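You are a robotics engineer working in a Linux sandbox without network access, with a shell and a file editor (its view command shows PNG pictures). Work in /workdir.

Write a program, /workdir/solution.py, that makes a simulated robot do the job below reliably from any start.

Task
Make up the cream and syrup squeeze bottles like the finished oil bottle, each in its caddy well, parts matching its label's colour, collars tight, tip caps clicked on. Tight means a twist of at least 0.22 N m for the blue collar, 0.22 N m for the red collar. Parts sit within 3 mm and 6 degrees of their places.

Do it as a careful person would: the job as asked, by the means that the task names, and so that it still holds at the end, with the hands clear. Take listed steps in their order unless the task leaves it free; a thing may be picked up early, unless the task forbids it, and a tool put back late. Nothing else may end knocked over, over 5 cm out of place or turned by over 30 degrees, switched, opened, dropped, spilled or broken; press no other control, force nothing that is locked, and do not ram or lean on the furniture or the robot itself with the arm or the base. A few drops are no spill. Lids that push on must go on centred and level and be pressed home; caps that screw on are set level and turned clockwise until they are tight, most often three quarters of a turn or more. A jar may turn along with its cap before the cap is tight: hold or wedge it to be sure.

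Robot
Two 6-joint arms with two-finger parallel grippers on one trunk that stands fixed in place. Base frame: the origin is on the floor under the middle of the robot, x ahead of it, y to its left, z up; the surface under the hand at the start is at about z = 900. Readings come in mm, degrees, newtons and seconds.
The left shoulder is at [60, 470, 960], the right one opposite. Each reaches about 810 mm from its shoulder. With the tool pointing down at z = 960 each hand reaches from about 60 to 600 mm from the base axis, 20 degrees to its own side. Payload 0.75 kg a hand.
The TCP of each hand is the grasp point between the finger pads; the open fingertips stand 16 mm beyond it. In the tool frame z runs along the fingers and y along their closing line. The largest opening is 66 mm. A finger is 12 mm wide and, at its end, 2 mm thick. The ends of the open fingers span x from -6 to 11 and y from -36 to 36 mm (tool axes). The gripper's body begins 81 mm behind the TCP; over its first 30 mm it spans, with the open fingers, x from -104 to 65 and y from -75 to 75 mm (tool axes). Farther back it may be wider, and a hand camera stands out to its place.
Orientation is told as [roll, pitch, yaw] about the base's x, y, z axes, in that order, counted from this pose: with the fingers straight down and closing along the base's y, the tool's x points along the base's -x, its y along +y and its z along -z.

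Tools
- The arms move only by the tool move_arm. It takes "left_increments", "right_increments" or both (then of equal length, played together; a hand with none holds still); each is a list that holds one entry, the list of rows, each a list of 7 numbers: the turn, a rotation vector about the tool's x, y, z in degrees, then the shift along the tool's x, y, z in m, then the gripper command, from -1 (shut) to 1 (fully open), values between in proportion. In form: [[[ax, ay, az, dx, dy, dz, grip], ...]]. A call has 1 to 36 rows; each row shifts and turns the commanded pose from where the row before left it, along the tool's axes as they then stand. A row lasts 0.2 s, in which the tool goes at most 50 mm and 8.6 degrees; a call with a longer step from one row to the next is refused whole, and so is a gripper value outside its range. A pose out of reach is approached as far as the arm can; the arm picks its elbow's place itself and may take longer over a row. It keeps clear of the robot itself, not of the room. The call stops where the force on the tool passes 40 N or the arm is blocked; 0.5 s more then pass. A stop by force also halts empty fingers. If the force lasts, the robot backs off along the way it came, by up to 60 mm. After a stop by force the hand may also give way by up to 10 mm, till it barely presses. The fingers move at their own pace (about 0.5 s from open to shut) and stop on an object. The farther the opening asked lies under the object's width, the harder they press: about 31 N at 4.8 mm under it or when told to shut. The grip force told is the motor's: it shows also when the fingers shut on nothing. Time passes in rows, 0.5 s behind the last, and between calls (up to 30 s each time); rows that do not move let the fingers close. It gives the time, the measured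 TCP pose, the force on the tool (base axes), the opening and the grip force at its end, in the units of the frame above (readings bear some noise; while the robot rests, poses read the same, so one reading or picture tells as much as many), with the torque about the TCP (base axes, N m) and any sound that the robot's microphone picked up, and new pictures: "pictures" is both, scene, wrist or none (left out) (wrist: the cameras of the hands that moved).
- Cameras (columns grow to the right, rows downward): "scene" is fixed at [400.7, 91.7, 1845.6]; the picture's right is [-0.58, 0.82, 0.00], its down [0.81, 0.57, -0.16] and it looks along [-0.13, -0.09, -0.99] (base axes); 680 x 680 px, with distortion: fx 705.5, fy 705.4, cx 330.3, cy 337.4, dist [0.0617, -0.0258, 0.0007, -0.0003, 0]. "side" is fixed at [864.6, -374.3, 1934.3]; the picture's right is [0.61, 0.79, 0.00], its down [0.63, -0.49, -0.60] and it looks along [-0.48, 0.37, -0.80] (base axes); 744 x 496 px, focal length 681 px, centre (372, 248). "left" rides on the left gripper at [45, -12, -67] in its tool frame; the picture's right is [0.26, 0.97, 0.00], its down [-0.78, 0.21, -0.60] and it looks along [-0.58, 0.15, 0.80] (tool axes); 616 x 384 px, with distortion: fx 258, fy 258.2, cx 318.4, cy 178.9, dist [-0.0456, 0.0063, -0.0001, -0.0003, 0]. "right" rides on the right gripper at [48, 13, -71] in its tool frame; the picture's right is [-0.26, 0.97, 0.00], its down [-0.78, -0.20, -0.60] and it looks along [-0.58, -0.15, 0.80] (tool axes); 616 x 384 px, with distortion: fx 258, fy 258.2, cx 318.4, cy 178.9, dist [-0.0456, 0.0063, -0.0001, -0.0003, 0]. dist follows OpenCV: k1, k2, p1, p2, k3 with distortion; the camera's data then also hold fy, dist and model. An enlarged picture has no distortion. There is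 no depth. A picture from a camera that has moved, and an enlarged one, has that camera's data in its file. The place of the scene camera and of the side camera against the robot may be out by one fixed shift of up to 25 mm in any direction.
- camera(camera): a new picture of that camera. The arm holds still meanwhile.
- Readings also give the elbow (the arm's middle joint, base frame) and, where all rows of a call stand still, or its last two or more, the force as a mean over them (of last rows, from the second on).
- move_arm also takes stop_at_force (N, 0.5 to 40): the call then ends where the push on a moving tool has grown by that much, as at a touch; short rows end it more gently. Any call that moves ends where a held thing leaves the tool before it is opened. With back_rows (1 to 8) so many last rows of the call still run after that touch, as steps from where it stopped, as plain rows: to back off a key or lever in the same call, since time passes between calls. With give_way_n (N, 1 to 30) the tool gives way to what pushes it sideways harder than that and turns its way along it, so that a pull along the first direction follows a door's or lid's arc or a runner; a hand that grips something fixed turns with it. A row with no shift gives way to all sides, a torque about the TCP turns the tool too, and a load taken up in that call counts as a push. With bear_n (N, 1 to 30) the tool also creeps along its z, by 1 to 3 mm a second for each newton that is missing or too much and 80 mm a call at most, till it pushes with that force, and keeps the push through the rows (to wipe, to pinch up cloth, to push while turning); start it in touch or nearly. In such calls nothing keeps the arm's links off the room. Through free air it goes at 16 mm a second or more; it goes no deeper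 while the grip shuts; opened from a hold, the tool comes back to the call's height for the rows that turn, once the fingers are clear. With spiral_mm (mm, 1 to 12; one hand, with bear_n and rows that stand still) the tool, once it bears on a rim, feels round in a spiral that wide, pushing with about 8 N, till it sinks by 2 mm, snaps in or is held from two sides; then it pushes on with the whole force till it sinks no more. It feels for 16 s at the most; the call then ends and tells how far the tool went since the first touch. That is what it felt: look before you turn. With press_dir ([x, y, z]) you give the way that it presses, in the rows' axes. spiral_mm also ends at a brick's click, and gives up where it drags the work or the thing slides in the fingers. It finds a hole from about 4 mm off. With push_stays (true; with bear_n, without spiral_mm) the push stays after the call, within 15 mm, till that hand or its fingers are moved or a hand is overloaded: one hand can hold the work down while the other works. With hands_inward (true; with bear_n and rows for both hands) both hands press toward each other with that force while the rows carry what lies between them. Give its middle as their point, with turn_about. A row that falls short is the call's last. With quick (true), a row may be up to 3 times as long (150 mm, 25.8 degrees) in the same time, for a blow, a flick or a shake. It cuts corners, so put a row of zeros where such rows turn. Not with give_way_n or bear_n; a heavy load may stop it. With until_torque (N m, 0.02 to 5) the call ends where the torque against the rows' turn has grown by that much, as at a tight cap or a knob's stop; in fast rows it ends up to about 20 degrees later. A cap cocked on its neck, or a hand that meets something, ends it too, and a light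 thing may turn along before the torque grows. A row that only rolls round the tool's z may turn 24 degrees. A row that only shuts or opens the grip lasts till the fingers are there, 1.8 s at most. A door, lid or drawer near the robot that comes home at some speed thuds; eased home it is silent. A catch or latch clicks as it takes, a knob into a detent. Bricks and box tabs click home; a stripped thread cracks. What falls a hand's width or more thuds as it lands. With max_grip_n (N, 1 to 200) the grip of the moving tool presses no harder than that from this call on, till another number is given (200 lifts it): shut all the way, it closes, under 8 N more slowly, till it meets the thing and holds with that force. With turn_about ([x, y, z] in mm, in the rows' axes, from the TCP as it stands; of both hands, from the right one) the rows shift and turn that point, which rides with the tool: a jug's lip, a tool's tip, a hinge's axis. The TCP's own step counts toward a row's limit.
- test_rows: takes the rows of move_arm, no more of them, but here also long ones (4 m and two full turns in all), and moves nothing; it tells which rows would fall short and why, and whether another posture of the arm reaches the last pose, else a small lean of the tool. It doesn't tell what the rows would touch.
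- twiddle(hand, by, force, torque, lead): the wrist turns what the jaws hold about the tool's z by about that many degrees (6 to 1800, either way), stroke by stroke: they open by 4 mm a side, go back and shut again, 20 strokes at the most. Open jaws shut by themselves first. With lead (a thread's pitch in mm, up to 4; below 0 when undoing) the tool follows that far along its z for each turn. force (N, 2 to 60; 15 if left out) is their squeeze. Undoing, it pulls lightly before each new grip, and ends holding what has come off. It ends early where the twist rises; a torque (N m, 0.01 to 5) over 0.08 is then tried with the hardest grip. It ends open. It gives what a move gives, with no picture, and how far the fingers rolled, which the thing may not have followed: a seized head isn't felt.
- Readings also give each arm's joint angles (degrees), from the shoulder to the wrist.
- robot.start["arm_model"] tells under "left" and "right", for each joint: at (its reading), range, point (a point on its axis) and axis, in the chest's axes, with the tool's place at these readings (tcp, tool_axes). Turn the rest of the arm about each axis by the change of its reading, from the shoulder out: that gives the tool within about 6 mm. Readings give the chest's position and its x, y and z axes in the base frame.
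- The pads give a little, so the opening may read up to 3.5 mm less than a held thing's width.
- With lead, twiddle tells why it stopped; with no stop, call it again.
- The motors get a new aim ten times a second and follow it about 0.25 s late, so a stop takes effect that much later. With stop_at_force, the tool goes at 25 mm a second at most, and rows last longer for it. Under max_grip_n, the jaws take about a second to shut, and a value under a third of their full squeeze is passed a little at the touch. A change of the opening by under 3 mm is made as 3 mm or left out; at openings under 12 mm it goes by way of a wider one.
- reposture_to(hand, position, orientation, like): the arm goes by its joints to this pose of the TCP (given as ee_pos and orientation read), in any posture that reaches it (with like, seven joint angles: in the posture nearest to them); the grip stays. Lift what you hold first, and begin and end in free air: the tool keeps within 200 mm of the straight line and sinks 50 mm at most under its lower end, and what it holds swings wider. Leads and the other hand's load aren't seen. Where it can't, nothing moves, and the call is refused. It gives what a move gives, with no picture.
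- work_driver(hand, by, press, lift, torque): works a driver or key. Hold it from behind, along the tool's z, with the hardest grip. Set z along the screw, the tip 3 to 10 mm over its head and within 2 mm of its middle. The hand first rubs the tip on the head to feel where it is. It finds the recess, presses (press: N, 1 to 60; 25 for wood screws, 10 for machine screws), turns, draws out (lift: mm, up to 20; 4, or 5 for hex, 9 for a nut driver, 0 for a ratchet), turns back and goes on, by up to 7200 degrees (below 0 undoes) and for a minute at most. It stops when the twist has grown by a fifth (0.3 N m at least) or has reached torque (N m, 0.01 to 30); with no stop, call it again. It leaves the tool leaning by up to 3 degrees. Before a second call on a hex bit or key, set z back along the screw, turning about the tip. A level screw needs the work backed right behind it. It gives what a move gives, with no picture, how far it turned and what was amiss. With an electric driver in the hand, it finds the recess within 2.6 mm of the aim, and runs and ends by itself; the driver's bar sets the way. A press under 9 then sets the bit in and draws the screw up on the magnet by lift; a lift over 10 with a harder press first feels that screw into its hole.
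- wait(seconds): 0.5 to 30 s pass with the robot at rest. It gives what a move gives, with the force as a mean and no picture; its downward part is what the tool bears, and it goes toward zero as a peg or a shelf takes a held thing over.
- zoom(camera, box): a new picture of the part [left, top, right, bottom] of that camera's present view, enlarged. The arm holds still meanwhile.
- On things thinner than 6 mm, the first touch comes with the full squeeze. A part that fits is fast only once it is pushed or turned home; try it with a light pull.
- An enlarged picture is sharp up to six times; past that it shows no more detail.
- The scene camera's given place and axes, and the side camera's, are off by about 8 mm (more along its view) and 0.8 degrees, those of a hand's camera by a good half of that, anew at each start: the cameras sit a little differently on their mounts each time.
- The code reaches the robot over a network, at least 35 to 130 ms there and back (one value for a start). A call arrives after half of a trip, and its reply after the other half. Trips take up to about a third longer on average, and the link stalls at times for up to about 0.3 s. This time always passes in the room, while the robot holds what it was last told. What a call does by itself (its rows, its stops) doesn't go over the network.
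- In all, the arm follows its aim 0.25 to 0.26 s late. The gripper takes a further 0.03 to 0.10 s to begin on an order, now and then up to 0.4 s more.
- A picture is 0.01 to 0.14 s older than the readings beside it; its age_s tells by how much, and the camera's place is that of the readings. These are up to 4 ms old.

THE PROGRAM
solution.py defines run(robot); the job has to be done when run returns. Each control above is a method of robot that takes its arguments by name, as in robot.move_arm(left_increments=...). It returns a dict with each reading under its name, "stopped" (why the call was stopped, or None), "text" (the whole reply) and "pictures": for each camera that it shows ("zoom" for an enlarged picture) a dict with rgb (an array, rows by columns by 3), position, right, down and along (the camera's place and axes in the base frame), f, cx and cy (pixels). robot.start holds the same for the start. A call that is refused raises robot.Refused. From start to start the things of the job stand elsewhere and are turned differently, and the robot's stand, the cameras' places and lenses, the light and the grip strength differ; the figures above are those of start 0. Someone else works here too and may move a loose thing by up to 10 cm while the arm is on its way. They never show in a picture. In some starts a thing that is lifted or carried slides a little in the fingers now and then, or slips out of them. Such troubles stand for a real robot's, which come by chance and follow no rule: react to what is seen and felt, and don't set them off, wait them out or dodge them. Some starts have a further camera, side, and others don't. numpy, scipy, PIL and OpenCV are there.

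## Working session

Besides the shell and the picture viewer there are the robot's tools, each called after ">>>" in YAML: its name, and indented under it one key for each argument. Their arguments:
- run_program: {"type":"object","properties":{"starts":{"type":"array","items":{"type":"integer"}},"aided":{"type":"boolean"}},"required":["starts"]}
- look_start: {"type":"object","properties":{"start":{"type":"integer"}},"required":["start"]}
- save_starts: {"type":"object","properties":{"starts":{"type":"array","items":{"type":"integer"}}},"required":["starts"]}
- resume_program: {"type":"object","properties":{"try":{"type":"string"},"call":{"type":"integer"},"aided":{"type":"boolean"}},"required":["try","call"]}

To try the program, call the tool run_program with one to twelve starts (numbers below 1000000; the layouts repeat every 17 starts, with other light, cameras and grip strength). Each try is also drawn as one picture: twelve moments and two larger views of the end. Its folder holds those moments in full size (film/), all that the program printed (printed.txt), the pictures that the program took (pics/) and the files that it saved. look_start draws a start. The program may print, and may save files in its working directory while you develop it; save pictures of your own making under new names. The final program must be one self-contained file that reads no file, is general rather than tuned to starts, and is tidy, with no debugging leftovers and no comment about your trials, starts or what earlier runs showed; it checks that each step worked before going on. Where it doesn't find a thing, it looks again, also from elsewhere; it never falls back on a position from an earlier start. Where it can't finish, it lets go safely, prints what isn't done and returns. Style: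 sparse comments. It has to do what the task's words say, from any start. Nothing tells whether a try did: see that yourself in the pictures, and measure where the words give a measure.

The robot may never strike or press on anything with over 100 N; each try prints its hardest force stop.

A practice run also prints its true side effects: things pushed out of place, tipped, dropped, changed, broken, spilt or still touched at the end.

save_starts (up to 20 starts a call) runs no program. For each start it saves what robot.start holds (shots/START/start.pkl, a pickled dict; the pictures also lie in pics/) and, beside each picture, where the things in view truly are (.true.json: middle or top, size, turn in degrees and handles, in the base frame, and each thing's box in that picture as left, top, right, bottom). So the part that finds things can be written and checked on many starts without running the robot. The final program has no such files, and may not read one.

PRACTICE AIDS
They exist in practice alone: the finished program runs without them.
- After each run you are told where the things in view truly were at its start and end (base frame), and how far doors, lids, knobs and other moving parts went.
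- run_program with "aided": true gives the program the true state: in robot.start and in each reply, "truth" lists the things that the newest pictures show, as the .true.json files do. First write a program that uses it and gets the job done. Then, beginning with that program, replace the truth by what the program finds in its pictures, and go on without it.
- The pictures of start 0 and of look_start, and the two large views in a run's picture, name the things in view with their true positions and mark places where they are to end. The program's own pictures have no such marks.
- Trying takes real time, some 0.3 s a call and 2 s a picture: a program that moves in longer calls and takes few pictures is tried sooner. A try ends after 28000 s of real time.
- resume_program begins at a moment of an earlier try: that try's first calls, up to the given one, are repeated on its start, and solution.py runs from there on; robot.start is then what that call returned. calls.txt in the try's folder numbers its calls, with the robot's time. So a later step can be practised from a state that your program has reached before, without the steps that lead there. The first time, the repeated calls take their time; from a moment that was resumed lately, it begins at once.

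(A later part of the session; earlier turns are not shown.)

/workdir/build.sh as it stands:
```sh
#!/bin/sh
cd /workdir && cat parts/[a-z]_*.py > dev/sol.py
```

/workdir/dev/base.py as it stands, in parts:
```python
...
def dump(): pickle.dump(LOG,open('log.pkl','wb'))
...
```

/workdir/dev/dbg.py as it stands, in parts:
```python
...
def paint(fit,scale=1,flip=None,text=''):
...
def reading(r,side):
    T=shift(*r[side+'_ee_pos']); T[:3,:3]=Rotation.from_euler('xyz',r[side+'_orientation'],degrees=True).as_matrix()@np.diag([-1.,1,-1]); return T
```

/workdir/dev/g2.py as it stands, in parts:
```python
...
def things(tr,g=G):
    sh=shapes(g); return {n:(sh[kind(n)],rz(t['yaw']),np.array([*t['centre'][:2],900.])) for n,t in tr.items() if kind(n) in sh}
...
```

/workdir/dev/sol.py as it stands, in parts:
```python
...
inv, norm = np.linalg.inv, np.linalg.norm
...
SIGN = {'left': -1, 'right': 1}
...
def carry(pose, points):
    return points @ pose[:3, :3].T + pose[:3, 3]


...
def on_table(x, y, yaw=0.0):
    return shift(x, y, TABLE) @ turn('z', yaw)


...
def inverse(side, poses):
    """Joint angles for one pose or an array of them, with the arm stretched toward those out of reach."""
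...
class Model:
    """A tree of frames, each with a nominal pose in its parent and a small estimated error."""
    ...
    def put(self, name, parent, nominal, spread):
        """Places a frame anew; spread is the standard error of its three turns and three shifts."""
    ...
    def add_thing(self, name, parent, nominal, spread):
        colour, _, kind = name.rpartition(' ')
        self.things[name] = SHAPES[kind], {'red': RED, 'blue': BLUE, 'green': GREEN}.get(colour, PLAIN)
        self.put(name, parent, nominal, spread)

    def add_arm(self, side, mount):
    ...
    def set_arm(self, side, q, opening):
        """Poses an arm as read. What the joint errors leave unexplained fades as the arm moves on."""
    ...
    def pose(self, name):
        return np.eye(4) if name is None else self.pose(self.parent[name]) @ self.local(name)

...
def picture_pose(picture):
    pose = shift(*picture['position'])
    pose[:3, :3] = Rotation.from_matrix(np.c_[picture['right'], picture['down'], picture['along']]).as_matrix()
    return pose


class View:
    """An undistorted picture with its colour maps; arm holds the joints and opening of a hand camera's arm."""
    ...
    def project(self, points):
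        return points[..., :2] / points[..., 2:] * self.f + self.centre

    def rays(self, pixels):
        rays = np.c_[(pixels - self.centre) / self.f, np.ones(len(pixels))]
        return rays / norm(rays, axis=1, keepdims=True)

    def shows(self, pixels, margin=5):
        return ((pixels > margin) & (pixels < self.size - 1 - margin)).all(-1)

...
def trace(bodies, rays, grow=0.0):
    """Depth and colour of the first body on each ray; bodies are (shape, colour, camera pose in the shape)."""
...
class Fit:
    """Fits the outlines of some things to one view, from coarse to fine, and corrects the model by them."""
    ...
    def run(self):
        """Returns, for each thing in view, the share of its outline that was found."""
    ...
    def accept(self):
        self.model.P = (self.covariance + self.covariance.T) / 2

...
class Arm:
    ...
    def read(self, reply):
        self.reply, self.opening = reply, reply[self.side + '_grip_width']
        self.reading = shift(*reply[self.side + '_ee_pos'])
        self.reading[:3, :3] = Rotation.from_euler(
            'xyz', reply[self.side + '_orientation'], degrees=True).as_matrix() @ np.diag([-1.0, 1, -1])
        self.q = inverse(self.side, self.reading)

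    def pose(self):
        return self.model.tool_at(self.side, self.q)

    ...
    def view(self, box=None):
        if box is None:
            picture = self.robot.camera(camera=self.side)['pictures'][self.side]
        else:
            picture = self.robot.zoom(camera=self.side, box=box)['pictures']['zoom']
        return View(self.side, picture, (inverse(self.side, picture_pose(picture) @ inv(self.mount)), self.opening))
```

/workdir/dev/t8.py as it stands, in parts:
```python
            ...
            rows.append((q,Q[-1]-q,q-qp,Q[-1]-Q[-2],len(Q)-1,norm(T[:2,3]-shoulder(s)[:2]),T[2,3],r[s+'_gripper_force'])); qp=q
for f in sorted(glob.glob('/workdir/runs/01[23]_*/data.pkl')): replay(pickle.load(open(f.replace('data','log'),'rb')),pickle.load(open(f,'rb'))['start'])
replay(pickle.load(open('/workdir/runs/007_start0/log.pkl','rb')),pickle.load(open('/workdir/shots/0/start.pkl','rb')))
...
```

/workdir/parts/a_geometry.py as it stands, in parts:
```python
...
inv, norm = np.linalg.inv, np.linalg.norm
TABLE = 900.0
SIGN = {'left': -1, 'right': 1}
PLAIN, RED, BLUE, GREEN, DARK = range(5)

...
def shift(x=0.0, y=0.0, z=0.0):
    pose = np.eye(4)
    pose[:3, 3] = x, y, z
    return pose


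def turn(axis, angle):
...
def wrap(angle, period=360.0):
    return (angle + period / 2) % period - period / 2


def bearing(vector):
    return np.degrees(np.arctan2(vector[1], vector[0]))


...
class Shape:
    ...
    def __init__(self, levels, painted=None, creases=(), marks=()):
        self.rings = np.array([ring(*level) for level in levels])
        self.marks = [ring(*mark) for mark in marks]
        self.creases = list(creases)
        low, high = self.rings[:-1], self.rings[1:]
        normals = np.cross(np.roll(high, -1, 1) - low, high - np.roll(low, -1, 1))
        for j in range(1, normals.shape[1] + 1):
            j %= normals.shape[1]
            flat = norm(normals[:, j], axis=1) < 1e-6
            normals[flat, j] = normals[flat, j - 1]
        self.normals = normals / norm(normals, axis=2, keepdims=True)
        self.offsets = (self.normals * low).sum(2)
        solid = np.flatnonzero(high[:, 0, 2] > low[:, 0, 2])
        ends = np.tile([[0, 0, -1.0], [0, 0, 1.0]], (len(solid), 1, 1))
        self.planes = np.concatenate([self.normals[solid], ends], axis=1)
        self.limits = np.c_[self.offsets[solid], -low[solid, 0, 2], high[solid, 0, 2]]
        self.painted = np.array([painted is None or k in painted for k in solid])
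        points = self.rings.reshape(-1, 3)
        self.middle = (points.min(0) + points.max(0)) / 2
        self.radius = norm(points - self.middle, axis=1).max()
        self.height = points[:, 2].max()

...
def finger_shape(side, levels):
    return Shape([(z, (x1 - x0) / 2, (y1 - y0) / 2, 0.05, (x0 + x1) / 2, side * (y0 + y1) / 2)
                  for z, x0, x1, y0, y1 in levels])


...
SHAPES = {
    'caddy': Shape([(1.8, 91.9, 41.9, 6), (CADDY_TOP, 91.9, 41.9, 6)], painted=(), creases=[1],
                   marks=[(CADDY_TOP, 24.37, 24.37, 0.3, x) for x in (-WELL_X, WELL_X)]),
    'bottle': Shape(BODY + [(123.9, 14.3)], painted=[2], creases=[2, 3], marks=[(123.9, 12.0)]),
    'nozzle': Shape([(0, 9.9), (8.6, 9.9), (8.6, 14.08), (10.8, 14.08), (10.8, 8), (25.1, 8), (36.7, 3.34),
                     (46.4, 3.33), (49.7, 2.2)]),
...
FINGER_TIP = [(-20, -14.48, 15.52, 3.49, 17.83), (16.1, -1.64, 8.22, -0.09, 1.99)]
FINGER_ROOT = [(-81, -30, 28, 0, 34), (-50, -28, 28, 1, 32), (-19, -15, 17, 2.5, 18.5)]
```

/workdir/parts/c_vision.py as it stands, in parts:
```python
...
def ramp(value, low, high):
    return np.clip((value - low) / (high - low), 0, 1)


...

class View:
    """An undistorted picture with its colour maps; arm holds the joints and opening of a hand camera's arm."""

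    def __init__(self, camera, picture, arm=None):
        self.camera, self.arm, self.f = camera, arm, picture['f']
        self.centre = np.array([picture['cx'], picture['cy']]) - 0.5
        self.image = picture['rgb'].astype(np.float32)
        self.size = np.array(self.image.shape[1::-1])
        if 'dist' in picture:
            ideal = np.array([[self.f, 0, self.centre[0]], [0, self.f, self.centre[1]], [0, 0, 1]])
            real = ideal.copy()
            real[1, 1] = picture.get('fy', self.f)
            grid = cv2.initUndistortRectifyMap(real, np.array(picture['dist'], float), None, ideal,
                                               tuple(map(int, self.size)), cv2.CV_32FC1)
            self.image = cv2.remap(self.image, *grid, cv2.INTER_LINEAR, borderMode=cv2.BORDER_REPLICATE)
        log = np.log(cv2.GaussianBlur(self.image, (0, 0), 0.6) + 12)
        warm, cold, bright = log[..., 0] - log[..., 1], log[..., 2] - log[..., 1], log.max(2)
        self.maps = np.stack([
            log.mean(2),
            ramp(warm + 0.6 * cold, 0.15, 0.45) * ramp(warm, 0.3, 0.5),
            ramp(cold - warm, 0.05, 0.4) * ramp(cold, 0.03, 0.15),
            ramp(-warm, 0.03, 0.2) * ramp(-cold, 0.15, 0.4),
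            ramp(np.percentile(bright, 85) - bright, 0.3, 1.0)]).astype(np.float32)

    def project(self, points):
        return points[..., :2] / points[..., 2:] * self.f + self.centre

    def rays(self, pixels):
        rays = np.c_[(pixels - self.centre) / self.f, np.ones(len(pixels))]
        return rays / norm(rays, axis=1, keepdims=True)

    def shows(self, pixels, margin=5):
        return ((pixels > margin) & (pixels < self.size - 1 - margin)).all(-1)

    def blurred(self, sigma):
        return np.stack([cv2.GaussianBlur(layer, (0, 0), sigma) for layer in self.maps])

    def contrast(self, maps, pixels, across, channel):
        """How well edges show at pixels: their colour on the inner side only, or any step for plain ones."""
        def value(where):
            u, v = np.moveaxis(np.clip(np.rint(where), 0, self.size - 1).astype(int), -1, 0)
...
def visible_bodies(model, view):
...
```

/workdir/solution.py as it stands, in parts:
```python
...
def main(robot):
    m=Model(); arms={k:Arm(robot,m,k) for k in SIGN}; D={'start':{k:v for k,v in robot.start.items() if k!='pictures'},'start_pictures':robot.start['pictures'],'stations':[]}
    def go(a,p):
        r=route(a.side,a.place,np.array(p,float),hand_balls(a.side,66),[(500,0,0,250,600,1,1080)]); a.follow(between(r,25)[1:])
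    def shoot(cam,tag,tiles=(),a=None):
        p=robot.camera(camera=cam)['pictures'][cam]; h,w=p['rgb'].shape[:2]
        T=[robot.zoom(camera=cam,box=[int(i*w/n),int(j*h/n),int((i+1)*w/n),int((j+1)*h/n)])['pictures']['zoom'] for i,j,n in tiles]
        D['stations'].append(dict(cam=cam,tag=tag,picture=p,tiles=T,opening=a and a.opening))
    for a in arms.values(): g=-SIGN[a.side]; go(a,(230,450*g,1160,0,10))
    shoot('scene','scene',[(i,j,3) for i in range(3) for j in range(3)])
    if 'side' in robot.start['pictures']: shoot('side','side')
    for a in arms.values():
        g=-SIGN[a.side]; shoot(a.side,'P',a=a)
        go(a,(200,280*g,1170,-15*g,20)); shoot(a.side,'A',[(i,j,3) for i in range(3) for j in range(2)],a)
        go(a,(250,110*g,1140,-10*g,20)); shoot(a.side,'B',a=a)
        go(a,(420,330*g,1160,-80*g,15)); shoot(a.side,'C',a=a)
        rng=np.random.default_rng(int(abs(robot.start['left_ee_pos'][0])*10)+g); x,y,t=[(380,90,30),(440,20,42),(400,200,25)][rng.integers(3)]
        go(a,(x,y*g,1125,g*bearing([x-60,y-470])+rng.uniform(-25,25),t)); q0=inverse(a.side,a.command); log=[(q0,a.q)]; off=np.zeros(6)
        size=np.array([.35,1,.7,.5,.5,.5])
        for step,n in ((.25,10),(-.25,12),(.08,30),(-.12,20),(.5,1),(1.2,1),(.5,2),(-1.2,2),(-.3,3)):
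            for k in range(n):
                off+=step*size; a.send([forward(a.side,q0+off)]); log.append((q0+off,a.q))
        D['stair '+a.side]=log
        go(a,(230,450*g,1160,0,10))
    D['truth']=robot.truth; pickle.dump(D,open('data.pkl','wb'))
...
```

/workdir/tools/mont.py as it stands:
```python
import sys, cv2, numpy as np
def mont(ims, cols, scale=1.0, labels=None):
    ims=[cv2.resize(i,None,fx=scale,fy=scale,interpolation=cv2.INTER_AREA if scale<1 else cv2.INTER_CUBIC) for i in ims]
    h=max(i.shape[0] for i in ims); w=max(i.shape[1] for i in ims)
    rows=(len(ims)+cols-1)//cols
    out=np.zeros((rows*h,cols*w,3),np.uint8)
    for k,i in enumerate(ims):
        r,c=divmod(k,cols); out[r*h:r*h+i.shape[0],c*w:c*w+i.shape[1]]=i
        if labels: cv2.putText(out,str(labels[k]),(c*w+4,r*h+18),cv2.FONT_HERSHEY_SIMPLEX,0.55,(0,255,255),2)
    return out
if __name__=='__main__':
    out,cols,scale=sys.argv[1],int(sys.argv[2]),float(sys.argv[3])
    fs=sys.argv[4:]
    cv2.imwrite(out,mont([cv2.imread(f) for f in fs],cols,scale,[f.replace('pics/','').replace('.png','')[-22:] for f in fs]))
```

```bash
cd /workdir; cat > dev/data.py <<'E'
from dbg import *
import glob
FILES=sorted(glob.glob('/workdir/runs/01[23]_*/data.pkl'))
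def load(k): return pickle.load(open(FILES[k],'rb'))
def mount_of(D,s): return inv(reading(D['start'],s))@picture_pose(D['start_pictures'][s])
def view_of(D,st,pic=None):
    pic=pic or st['picture']; c=st['cam']
    return View(c,pic,(inverse(c,picture_pose(pic)@inv(mount_of(D,c))),st['opening']) if c in SIGN else None)
def base_model(D):
    m=Model()
    for s in SIGN: m.add_arm(s,mount_of(D,s)); m.set_arm(s,inverse(s,reading(D['start'],s)),66)
    for c in('scene','side'):
        if c in D['start_pictures']: m.put(c,None,picture_pose(D['start_pictures'][c]),(.8,.8,.8,14,14,14))
    return m
E
cat > dev/t9.py <<'E'
from data import *
for k in range(17):
    D=load(k); m=base_model(D); t0=time.time()
    for n,t in D['truth'].items(): m.add_thing(n,None,on_table(*t['centre'][:2],t['yaw']),(0,0,1*(n.split()[-1] in('caddy','bottle','oil')),.5,.5,0))
    names=list(D['truth']); o=''; poses=[]; ims=[]
    for st in D['stations']:
        v=view_of(D,st)
        if v.arm: f=Fit(m,v,[f'{v.camera} finger {j}' for j in(-1,1)]); q=f.run(); f.accept(); o+=' f%.1f'%min(q.values())
        if st['tag']=='P': poses.append(None); continue
        f=Fit(m,v,names); q=f.run(); f.accept(); o+=' %s%d:%.2f/%.2f'%(st['tag'][:2],len(q),np.mean(list(q.values())),min(q.values())); poses.append((m.pose(v.camera),f.lines)); ims.append(paint(f))
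    print(k,o,'%.0fs'%(time.time()-t0),flush=True); pickle.dump((m,poses),open(f'/workdir/dev/cal{k}.pkl','wb')); cv2.imwrite(f'/workdir/view/cal{k}.png',mont(ims[2:],3))
E
python3 dev/t9.py
```

```text
0  sc10:0.92/0.80 si10:0.92/0.83 f0.9 f0.6 A10:0.89/0.80 f0.8 B9:0.91/0.67 f1.0 C8:0.96/0.90 f1.0 f1.0 A4:0.82/0.46 f0.8 B6:0.89/0.67 f0.9 C7:0.71/0.53 12s
1  sc10:0.91/0.81 si10:0.94/0.80 f0.9 f0.7 A9:0.90/0.70 f0.9 B8:0.88/0.74 f1.0 C6:0.92/0.82 f1.0 f0.8 A9:0.85/0.58 f0.8 B8:0.84/0.62 f0.8 C9:0.87/0.76 13s
2  sc10:0.88/0.59 si10:0.92/0.78 f0.9 f0.4 A9:0.94/0.82 f1.0 B9:0.94/0.87 f0.9 C7:0.85/0.72 f0.8 f0.9 A7:0.81/0.52 f0.7 B6:0.82/0.67 f0.9 C9:0.73/0.43 12s
3  sc10:0.87/0.73 si10:0.91/0.79 f1.0 f0.9 A8:0.81/0.66 f0.8 B8:0.87/0.77 f0.8 C8:0.79/0.53 f0.9 f0.8 A9:0.84/0.70 f0.8 B9:0.82/0.47 f0.8 C8:0.71/0.40 13s
4  sc10:0.91/0.79 si10:0.96/0.84 f0.9 f0.6 A9:0.95/0.83 f0.9 B7:0.91/0.84 f1.0 C8:0.96/0.91 f0.8 f0.9 A4:0.79/0.49 f0.7 B6:0.75/0.41 f0.8 C9:0.69/0.31 12s
5  sc10:0.88/0.46 si10:0.83/0.62 f1.0 f1.0 A9:0.94/0.83 f1.0 B8:0.96/0.88 f0.5 C8:0.94/0.82 f0.8 f1.0 A3:0.83/0.76 f0.9 B6:0.93/0.79 f0.8 C10:0.79/0.61 13s
6  sc10:0.92/0.71 si10:0.93/0.85 f0.9 f0.9 A6:0.91/0.79 f1.0 B8:0.91/0.74 f0.8 C10:0.92/0.78 f0.8 f0.9 A5:0.92/0.85 f0.8 B9:0.92/0.74 f1.0 C9:0.80/0.54 13s
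7  sc10:0.88/0.73 si10:0.92/0.73 f0.8 f0.9 A8:0.92/0.82 f0.8 B10:0.92/0.76 f0.9 C8:0.89/0.76 f0.9 f0.9 A10:0.90/0.73 f0.9 B10:0.95/0.80 f0.8 C8:0.85/0.57 14s
8  sc10:0.89/0.63 si10:0.96/0.79 f1.0 f0.7 A9:0.96/0.93 f0.8 B9:0.94/0.80 f1.0 C9:0.93/0.74 f1.0 f0.8 A8:0.88/0.60 f0.8 B9:0.89/0.66 f0.8 C7:0.85/0.71 14s
9  sc10:0.89/0.56 si10:0.93/0.80 f0.8 f0.5 A10:0.89/0.79 f0.9 B9:0.88/0.67 f0.9 C9:0.94/0.87 f1.0 f1.0 A5:0.86/0.57 f0.8 B7:0.85/0.67 f0.9 C8:0.74/0.45 14s
10  sc10:0.91/0.75 si10:0.88/0.58 f1.0 f0.8 A7:0.92/0.77 f0.8 B8:0.92/0.78 f1.0 C8:0.82/0.46 f0.9 f1.0 A6:0.90/0.76 f0.7 B7:0.90/0.76 f0.8 C8:0.87/0.76 15s
11  sc10:0.94/0.83 si10:0.91/0.81 f1.0 f0.9 A4:0.92/0.83 f0.9 B7:0.93/0.81 f0.7 C10:0.85/0.71 f0.9 f0.9 A7:0.94/0.80 f0.9 B9:0.94/0.67 f1.0 C10:0.91/0.78 13s
12  sc10:0.89/0.75 si10:0.90/0.73 f1.0 f0.7 A9:0.89/0.78 f0.9 B10:0.86/0.68 f0.8 C10:0.83/0.67 f0.8 f1.0 A8:0.94/0.82 f0.9 B9:0.94/0.81 f0.8 C8:0.89/0.77 16s
13  sc10:0.86/0.70 si10:0.91/0.80 f1.0 f0.9 A8:0.94/0.87 f0.9 B10:0.91/0.73 f0.7 C9:0.92/0.70 f1.0 f1.0 A8:0.79/0.50 f0.9 B9:0.86/0.55 f0.7 C10:0.79/0.44 15s
14  sc10:0.91/0.69 si10:0.91/0.77 f0.9 f0.7 A6:0.90/0.64 f0.9 B7:0.92/0.78 f0.9 C8:0.91/0.78 f0.8 f1.0 A8:0.79/0.33 f0.8 B8:0.83/0.38 f0.9 C7:0.77/0.30 13s
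15  sc10:0.85/0.61 si10:0.90/0.76 f1.0 f1.0 A7:0.92/0.85 f0.8 B9:0.96/0.89 f1.0 C9:0.82/0.60 f0.7 f0.8 A6:0.93/0.75 f0.9 B6:0.89/0.84 f0.8 C9:0.86/0.68 11s
16  sc10:0.86/0.50 si10:0.93/0.85 f1.0 f0.8 A9:0.89/0.75 f0.9 B9:0.88/0.73 f0.9 C6:0.91/0.75 f0.7 f1.0 A6:0.88/0.83 f0.8 B7:0.90/0.75 f0.8 C8:0.82/0.62 14s
```

View /workdir/view/cal4.png

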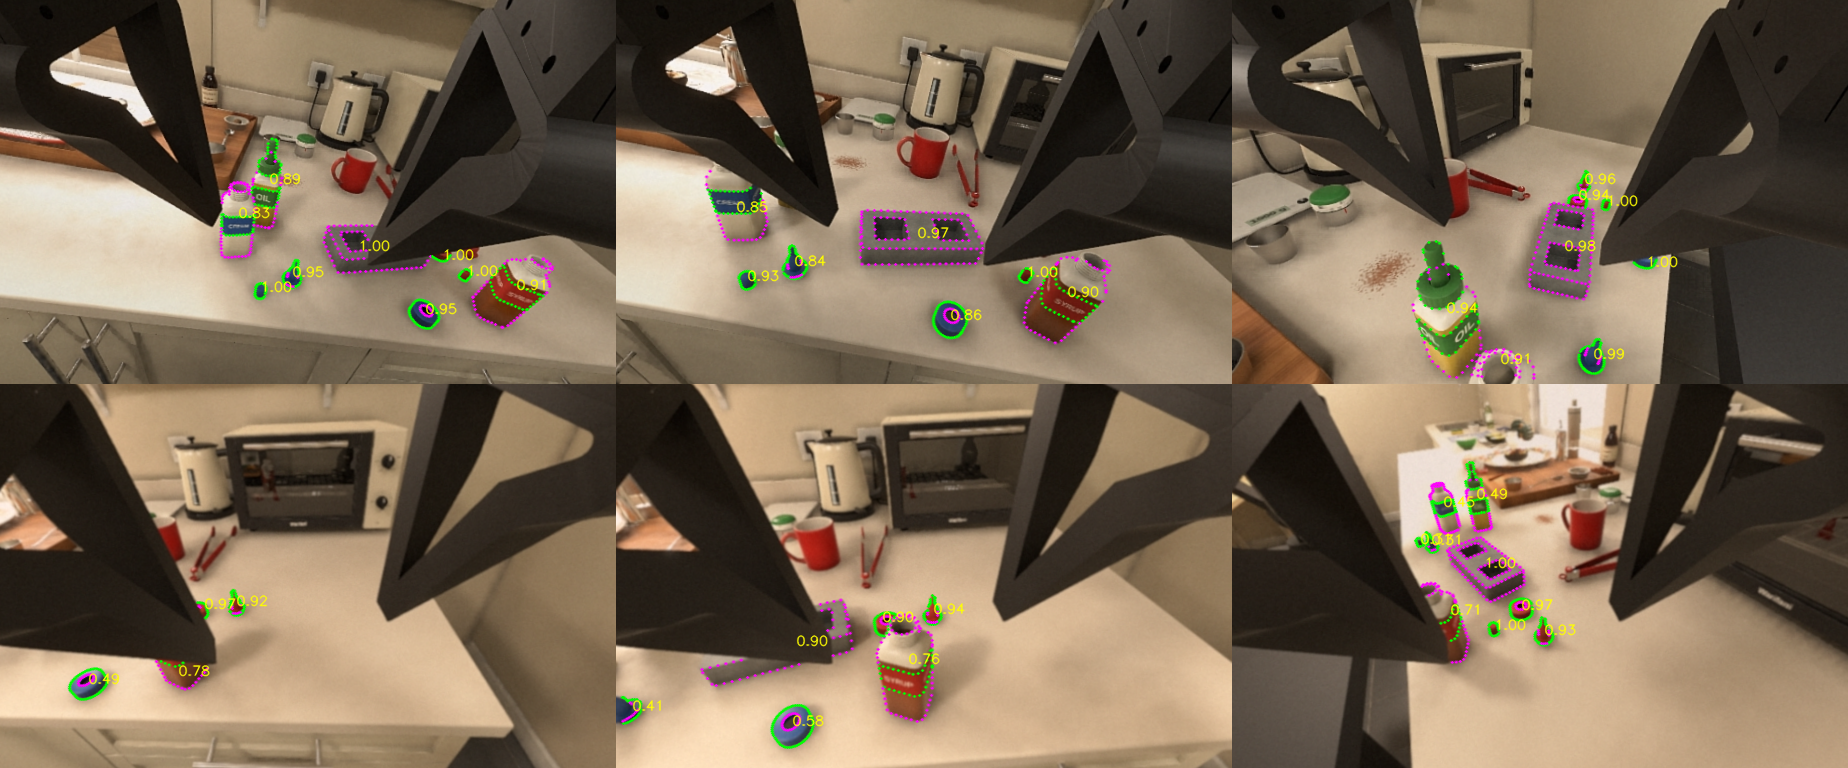

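```bash
cd /workdir; cat > dev/t10.py <<'E'
from data import *
from collections import defaultdict
S=defaultdict(list); W=[]; L=[]
for k in range(17):
    D=load(k); m,poses=pickle.load(open(f'/workdir/dev/cal{k}.pkl','rb')); best=[(0,None),(0,None)]; w=[]
    for st,p in zip(D['stations'],poses):
        if not p: continue
        v=view_of(D,st); cam=p[0]
        if v.arm: m.set_arm(v.camera,*v.arm)
        bodies={n:(s,c,inv(m.pose(n))@(cam if c!=DARK else m.pose(v.camera))) for n,(s,c) in m.things.items() if c!=DARK or n.startswith(v.camera)}
        log=np.log(cv2.GaussianBlur(v.image,(0,0),.6)+12); feat=np.dstack([log[...,0]-log[...,1],log[...,2]-log[...,1],log.mean(2)])
        g=np.mgrid[280:580:12,-350:400:12].reshape(2,-1).T; P=carry(inv(cam),np.c_[g,np.full(len(g),900.)]); u=v.project(P); ok=v.shows(u)&(P[:,2]>0); u=u[ok]
        u=u[np.isinf(trace(bodies.values(),v.rays(u),3)[0])].astype(int); white=np.median(feat[u[:,1],u[:,0]],0); w.append(white)
        br=feat[...,2]; sel=(br>np.percentile(br,50))&(v.image.max(2)<245); W.append((st['tag'],*white,*(np.median(feat[sel],0)-white)))
        for n,l in p[1].items():
            lo,hi=l.pixels.min(0).astype(int),l.pixels.max(0).astype(int); u=np.mgrid[lo[0]:hi[0]+1,lo[1]:hi[1]+1].reshape(2,-1).T; u=u[::max(1,len(u)//500)]
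            d,c=trace([bodies[n]],v.rays(u),-1.5); d2=trace([b for x,b in bodies.items() if x!=n],v.rays(u),3)[0]; u=u[(d<d2)&((c>0)|(n=='caddy'))]
            if len(u)>15: S[n].append(np.median(feat[u[:,1],u[:,0]],0)-white)
        T=m.pose('caddy')
        for i,sg in enumerate((-1,1)):
            e=carry(inv(T),cam[:3,3])-[0,sg*42,18]; sc=sg*e[1]/norm(e)**2*v.f
            xs,zs=np.meshgrid(np.arange(-95,95,.6)*-sg,np.arange(38,-2,-.6)); P=carry(inv(cam)@T,np.stack([xs,np.full_like(xs,sg*42),zs],-1)); u=v.project(P)
            vis=v.shows(u)[::8,::8].ravel()&(trace([b for x,b in bodies.items() if x!='caddy'],v.rays(u[::8,::8].reshape(-1,2)))[0]>norm(P[::8,::8],axis=2).ravel())
            sc*=vis.mean()**3
            if sc>best[i][0]: best[i]=(sc,cv2.remap(v.image,u.astype(np.float32),None,cv2.INTER_LINEAR)[...,::-1].astype(np.uint8))
    L+= [b[1] if b[1] is not None else np.zeros((67,317,3),np.uint8) for b in best]
for n,s in S.items(): print(n,len(s),*[np.percentile(s,q,axis=0) for q in(2,50,98)])
for t in('scene','side','A','B','C'):
    s=np.array([w[1:] for w in W if w[0]==t]); print(t,*[np.percentile(s,q,axis=0) for q in(0,50,100)])
cv2.imwrite('/workdir/view/a.png',mont(L,4,1,[f'{k//2}{"-+"[k%2]}' for k in range(34)]))
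E
python3 dev/t10.py
```

```text
caddy 124 [-0.07  0.02 -0.81] [-0.06  0.06 -0.49] [-0.01  0.08 -0.33]
blue bottle 99 [-0.46  0.07 -1.09] [-0.31  0.42 -0.74] [-0.04  0.53 -0.2 ]
blue nozzle 103 [-0.45  0.34 -1.14] [-0.37  0.49 -0.89] [-0.18  0.55 -0.62]
red bottle 101 [ 0.45 -0.17 -1.15] [ 0.86 -0.13 -0.91] [ 0.98 -0.05 -0.61]
red nozzle 101 [ 0.61 -0.12 -1.22] [ 0.87 -0.1  -0.98] [ 0.96 -0.04 -0.7 ]
blue collar 103 [-0.43  0.34 -1.01] [-0.33  0.46 -0.72] [-0.17  0.53 -0.48]
blue cap 103 [-0.44  0.33 -1.05] [-0.32  0.47 -0.79] [-0.17  0.53 -0.45]
red collar 97 [ 0.59 -0.1  -1.06] [ 0.79 -0.06 -0.81] [ 0.92  0.02 -0.55]
red cap 103 [ 0.57 -0.12 -1.19] [ 0.82 -0.08 -0.89] [ 0.92 -0.02 -0.61]
green oil 95 [-0.54 -0.53 -1.04] [-0.44 -0.47 -0.84] [-0.21 -0.35 -0.55]
scene [ 0.07 -0.17  5.01 -0.01 -0.02 -0.3 ] [ 0.09 -0.14  5.23  0.   -0.   -0.03] [ 0.14 -0.07  5.45  0.05  0.    0.02]
side [ 0.04 -0.17  5.12 -0.   -0.03 -0.23] [ 0.09 -0.14  5.25  0.   -0.01 -0.09] [ 0.14 -0.09  5.43  0.01  0.   -0.04]
A [ 0.04 -0.2   4.85 -0.   -0.04 -0.18] [ 0.1  -0.15  5.22  0.   -0.01 -0.06] [ 0.16 -0.05  5.45  0.02  0.01  0.04]
B [ 0.03 -0.2   4.7  -0.   -0.02 -0.21] [ 0.1  -0.15  5.24  0.   -0.01 -0.05] [ 0.16 -0.05  5.51  0.02 -0.   -0.01]
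C [ 0.   -0.19  4.75 -0.01 -0.08 -0.25] [ 0.1  -0.15  5.26  0.   -0.01 -0.12] [ 0.16 -0.02  5.58  0.07  0.01 -0.01]
```

View /workdir/view/a.png

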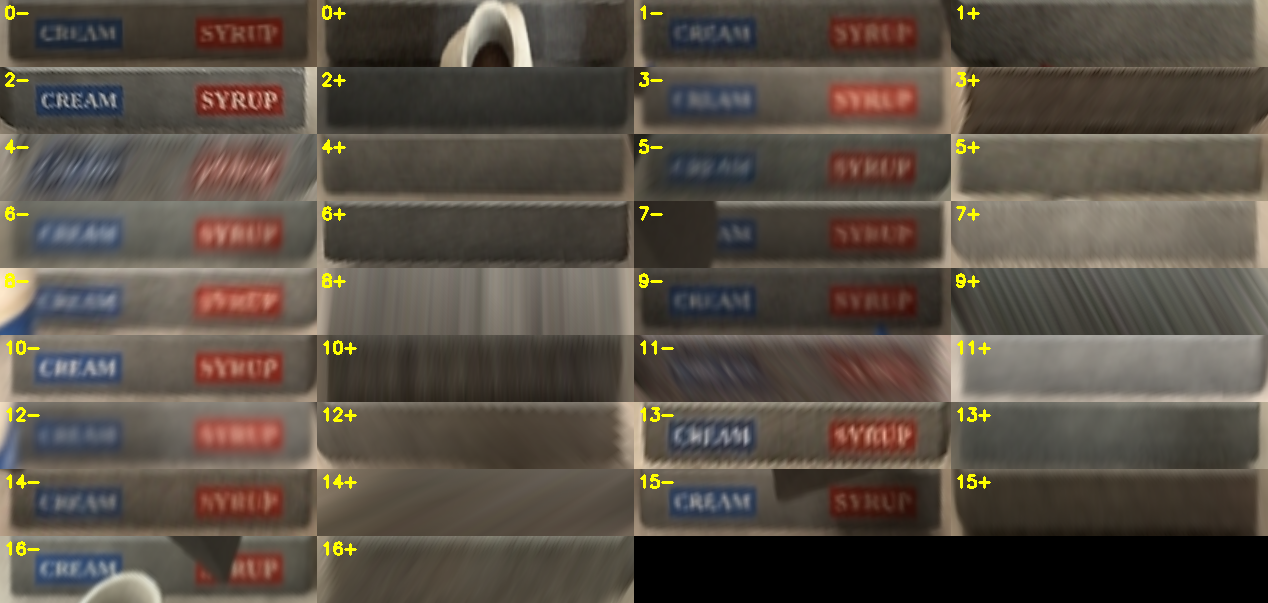

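```bash
cd /workdir; python3 - <<'E'
import re
s=open('parts/c_vision.py').read()
old=s[s.index("class View:"):s.index("    def project(self, points):")]
new='''class View:
    """An undistorted picture with its colour maps, balanced on the counter (white), which fills a wide view.

    For a hand camera, arm holds the joint angles and the opening.
    """

    def __init__(self, camera, picture, arm=None, white=None):
        self.camera, self.arm, self.f = camera, arm, picture['f']
        self.centre = np.array([picture['cx'], picture['cy']]) - 0.5
        self.image = picture['rgb'].astype(np.float32)
        self.size = np.array(self.image.shape[1::-1])
        if 'dist' in picture:
            ideal = np.array([[self.f, 0, self.centre[0]], [0, self.f, self.centre[1]], [0, 0, 1]])
            real = ideal.copy()
            real[1, 1] = picture.get('fy', self.f)
            grid = cv2.initUndistortRectifyMap(real, np.array(picture['dist'], float), None, ideal,
                                               tuple(map(int, self.size)), cv2.CV_32FC1)
            self.image = cv2.remap(self.image, *grid, cv2.INTER_LINEAR, borderMode=cv2.BORDER_REPLICATE)
        log = np.log(cv2.GaussianBlur(self.image, (0, 0), 0.6) + 12)
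        grey, bright, hue = log.mean(2), log.max(2), log[..., ::2] - log[..., 1:2]
        usable = bright < max(np.log(257), np.percentile(bright, 20))
        self.white = np.median(hue[usable & (grey >= np.median(grey[usable]))], 0) if white is None else white
        warm, cold = np.moveaxis(hue - self.white, 2, 0)
        self.maps = np.stack([
            grey,
            ramp(warm + 0.6 * cold, 0.15, 0.45) * ramp(warm, 0.2, 0.4),
            ramp(cold - warm, 0.22, 0.55) * ramp(cold, 0.1, 0.25),
            ramp(-warm, 0.1, 0.27) * ramp(-cold, 0.03, 0.25),
            ramp(np.percentile(bright, 85) - bright, 0.3, 1.0),
            ramp(cv2.blur(cv2.dilate(cv2.blur(grey, (9, 9)), np.ones((91, 91))), (61, 61)) - grey, 0.2, 0.45)
            * ramp(-np.hypot(warm, cold), -0.4, -0.25)]).astype(np.float32)

'''
s=s.replace(old,new)
s+='''

def coloured_silhouette(shape, corners, eye, size):
    """Draws a shape from its rings' pixels: 1 where it is coloured, 2 where a bottle's filling may be."""
    mask = np.zeros(size[::-1], np.uint8)
    first = shape.painted.argmax()
    for k in np.argsort(-norm(shape.rings[shape.solid].mean(1) - eye, axis=1)):
        hull = cv2.convexHull(np.rint(16 * corners[shape.solid[k]:shape.solid[k] + 2]).astype(np.int32).reshape(-1, 2))
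        cv2.fillConvexPoly(mask, hull, 2 if k < first else int(shape.painted[k] or not shape.painted.any()), shift=4)
    return mask


def match_silhouette(view, layer, camera, shape, pose):
    """Slides a thing's silhouette over the colour map near this pose; gives the best score and pose."""
    points = carry(inv(camera) @ pose, shape.rings)
    if points[..., 2].min() < 15:
        return 0, pose
    pixels = view.project(points)
    low, span = pixels.min((0, 1)), np.ptp(pixels, axis=(0, 1))
    zoom, rim, reach = 40 / span.max(), 4, 16
    size = np.ceil(span * zoom).astype(int) + 2 * rim + 1
    mask = coloured_silhouette(shape, (pixels - low) * zoom + rim, carry(inv(pose), camera[:3, 3]), size)
    inside = mask == 1
    around = (cv2.dilate(np.uint8(inside), np.ones((2 * rim + 1,) * 2)) > 0) & (mask == 0)
    if inside.sum() < 30:
        return 0, pose
    window = cv2.warpAffine(layer, np.c_[zoom * np.eye(2), rim + reach - zoom * low], tuple(size + 2 * reach))
    scores = cv2.matchTemplate(window, np.float32(inside / inside.sum() - around / around.sum()), cv2.TM_CCORR)
    _, score, _, corner = cv2.minMaxLoc(scores)
    middle = carry(pose, shape.middle)
    pixel = view.project(carry(inv(camera), middle)) + (np.array(corner) - reach) / zoom
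    ray = camera[:3, :3] @ view.rays(pixel[None])[0]
    return score, shift(*camera[:3, 3] + ray * (middle[2] - camera[2, 3]) / min(ray[2], -0.05) - middle) @ pose


def unexplained(model, view, colour, ignored=()):
    """The map of a colour, without the places where known things show."""
    free = np.ones(view.size[::-1], np.uint8)
    for name, (shape, _, camera) in visible_bodies(model, view).items():
        if name not in ignored:
            points = carry(inv(camera), shape.rings)
            points[..., 2] = np.maximum(points[..., 2], 5)
            pixels = np.rint(view.project(points)).astype(np.int32)
            for k in shape.solid:
                cv2.fillConvexPoly(free, cv2.convexHull(pixels[k:k + 2].reshape(-1, 2)), 0)
    return view.maps[colour] * cv2.erode(free, np.ones((3, 3)))


def candidates(view, layer, camera, shape, rests):
    """Likely poses of a thing on the counter, best first; rests are the ways it may lie at the origin."""
    grid = np.stack(np.meshgrid(np.arange(*WORK_X, 3.0), np.arange(*WORK_Y, 3.0)), -1)
    height = carry(rests[0], shape.middle)[2]
    points = carry(inv(camera), np.dstack([grid, np.full(grid.shape[:2], TABLE + height)]))
    points[..., 2] = np.maximum(points[..., 2], 1)
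    plan = cv2.remap(layer, view.project(points).astype(np.float32), None, cv2.INTER_LINEAR)
    sigma = min(shape.rings[..., 1].max(), shape.radius) / 4
    response = cv2.GaussianBlur(plan, (0, 0), sigma) - 0.8 * cv2.GaussianBlur(plan, (0, 0), 2 * sigma)
    peaks = (response == cv2.dilate(response, np.ones((7, 7)))) & (response > 0.08)
    found = []
    for x, y in grid[peaks][np.argsort(-response[peaks])[:8]]:
        tries = [shift(x, y, TABLE) @ shift(*-carry(rest, shape.middle)[:2]) @ rest for rest in rests]
        _, pose = max((match_silhouette(view, layer, camera, shape, pose) for pose in tries), key=lambda m: m[0])
        score, pose = match_silhouette(view, layer, camera, shape, pose)
        if all(norm(pose[:3, 3] - other[:3, 3]) > shape.radius / 2 for _, other in found):
            found.append((score, pose))
    return sorted(found, key=lambda m: -m[0])
'''
open('parts/c_vision.py','w').write(s)
s=open('parts/a_geometry.py').read()
s=s.replace("PLAIN, RED, BLUE, GREEN, DARK = range(5)","WORK_X, WORK_Y = (230, 690), (-620, 620)\nPLAIN, RED, BLUE, GREEN, DARK, GREY = range(6)")
s=s.replace("solid = np.flatnonzero(high","self.solid = solid = np.flatnonzero(high")
s=s.replace("[(-81, -30, 28, 0, 34), (-50, -28, 28, 1, 32), (-19, -15, 17, 2.5, 18.5)]","[(-81, -30, 28, 0, 38), (-50, -28, 28, 1, 37), (-19, -15, 17, 2.5, 19.5)]")
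open('parts/a_geometry.py','w').write(s)
E
./build.sh
cat > dev/t11.py <<'E'
from data import *
from collections import defaultdict
RESTS={'caddy':[turn('z',a) for a in range(0,180,10)],'oil':[turn('z',a) for a in range(0,90,15)]}; RESTS['bottle']=RESTS['oil']
ORDER=['caddy','green oil']+[f'{c} {k}' for k in('bottle','collar','nozzle','cap') for c in('blue','red')]
R=defaultdict(list); ims=[]
for k in range(17):
    D=load(k); m,poses=pickle.load(open(f'/workdir/dev/cal{k}.pkl','rb')); t0=time.time()
    for s in SIGN:
        for g in(-1,1): m.things[f'{s} knuckle {g}']=finger_shape(g,FINGER_ROOT),DARK; m.things[f'{s} finger {g}']=finger_shape(g,FINGER_TIP),DARK
    for n in ORDER: m.things[n]=SHAPES[n.split()[-1]],m.things[n][1]
    for st,p in zip(D['stations'],poses):
        if not p: continue
        v=view_of(D,st); cam=p[0]
        if v.arm:
            m.set_arm(v.camera,*v.arm); m.x[m.slot[v.camera+' tool']]=0
        cam=m.pose(v.camera)
        for i,n in enumerate(ORDER):
            kind=n.split()[-1]; sh,col=m.things[n]; layer=unexplained(m,v,col or GREY,ORDER[i:])
            C=candidates(v,layer,cam,sh,RESTS.get(kind,[np.eye(4)])); T=m.pose(n)
            good=[(s,P) for s,P in C if norm(P[:3,3]-T[:3,3])<15]; bad=[s for s,P in C if norm(P[:3,3]-T[:3,3])>=15]
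            share=p[1][n].share if n in p[1] else 0
            R[n,'fixed' if not v.arm else 'hand'].append((k,share,good[0][0] if good else 0,max(bad,default=0),norm(good[0][1][:3,3]-T[:3,3]) if good else 0,abs(wrap(bearing(good[0][1][:3,0])-bearing(T[:3,0]),90)) if good else 0,st['tag']=='scene'))
        if k in(4,11) and st['tag'] in('scene','B'): ims.append((np.dstack([unexplained(m,v,BLUE,ORDER),unexplained(m,v,GREY,ORDER)*.6+v.maps[GREEN],unexplained(m,v,RED,ORDER)])*200+v.image[...,::-1]*.2).clip(0,255).astype(np.uint8))
print(time.time()-t0)
for (n,c),r in R.items():
    r=np.array(r); vis=r[:,1]>.75*np.percentile(r[:,1],75); g=r[vis]
    print('%-12s %-5s n%3d true'%(n,c,len(g)),np.percentile(g[:,2],[0,5,20,50]),'false',np.percentile(r[:,3],[50,95,100]),'wins %.2f'%(g[:,2]>g[:,3]).mean(),'err',np.percentile(g[:,4],[50,95]).round(),'yaw',np.percentile(g[:,5],90).round())
cv2.imwrite('/workdir/view/a.png',mont([cv2.resize(i,None,fx=384/i.shape[0],fy=384/i.shape[0]) for i in ims],3,.8))
E
python3 dev/t11.py
```

```text
8.784703254699707
caddy        fixed n 34 true [0. 0. 0. 0.] false [0.64 0.75 0.76] wins 0.09 err [ 0. 12.] yaw 2.0
green oil    fixed n 29 true [0.62 0.65 0.68 0.74] false [0. 0. 0.] wins 1.00 err [2. 4.] yaw 9.0
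blue bottle  fixed n 34 true [0.   0.   0.33 0.7 ] false [0.52 0.6  0.6 ] wins 0.76 err [2. 5.] yaw 10.0
red bottle   fixed n 34 true [0.   0.   0.79 0.85] false [0.68 0.74 0.78] wins 0.91 err [3. 8.] yaw 12.0
blue collar  fixed n 34 true [0.58 0.72 0.76 0.79] false [0.43 0.46 0.47] wins 1.00 err [1. 2.] yaw 38.0
red collar   fixed n 34 true [0.64 0.81 0.83 0.86] false [0.47 0.58 0.62] wins 1.00 err [1. 1.] yaw 41.0
blue nozzle  fixed n 33 true [0.61 0.64 0.76 0.82] false [0.28 0.34 0.35] wins 1.00 err [1. 1.] yaw 35.0
red nozzle   fixed n 34 true [0.73 0.77 0.81 0.86] false [0.44 0.51 0.55] wins 1.00 err [1. 1.] yaw 39.0
blue cap     fixed n 33 true [0.58 0.6  0.65 0.76] false [0. 0. 0.] wins 1.00 err [1. 1.] yaw 29.0
red cap      fixed n 34 true [0.68 0.74 0.79 0.82] false [0.44 0.59 0.67] wins 1.00 err [0. 1.] yaw 34.0
caddy        hand  n 53 true [0.   0.   0.   0.57] false [0.54 0.7  0.77] wins 0.55 err [ 6. 13.] yaw 8.0
green oil    hand  n 45 true [0.37 0.46 0.57 0.7 ] false [0.   0.11 0.33] wins 1.00 err [ 4. 10.] yaw 9.0
blue bottle  hand  n 46 true [0.   0.59 0.71 0.78] false [0.4  0.56 0.59] wins 0.98 err [ 3. 11.] yaw 26.0
red bottle   hand  n 54 true [0.   0.   0.78 0.87] false [0.68 0.87 0.91] wins 0.85 err [ 4. 12.] yaw 18.0
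blue collar  hand  n 62 true [0.55 0.6  0.76 0.8 ] false [0.41 0.49 0.52] wins 1.00 err [1. 5.] yaw 38.0
red collar   hand  n 47 true [0.48 0.73 0.8  0.83] false [0.48 0.56 0.6 ] wins 0.98 err [1. 2.] yaw 40.0
blue nozzle  hand  n 63 true [0.3  0.47 0.67 0.78] false [0.25 0.31 0.32] wins 1.00 err [1. 3.] yaw 38.0
red nozzle   hand  n 61 true [0.53 0.59 0.73 0.8 ] false [0.38 0.48 0.53] wins 1.00 err [1. 3.] yaw 38.0
blue cap     hand  n 67 true [0.   0.52 0.65 0.75] false [0.   0.   0.06] wins 0.99 err [1. 3.] yaw 27.0
red cap      hand  n 63 true [0.42 0.57 0.68 0.79] false [0.45 0.53 0.58] wins 1.00 err [1. 2.] yaw 33.0
```

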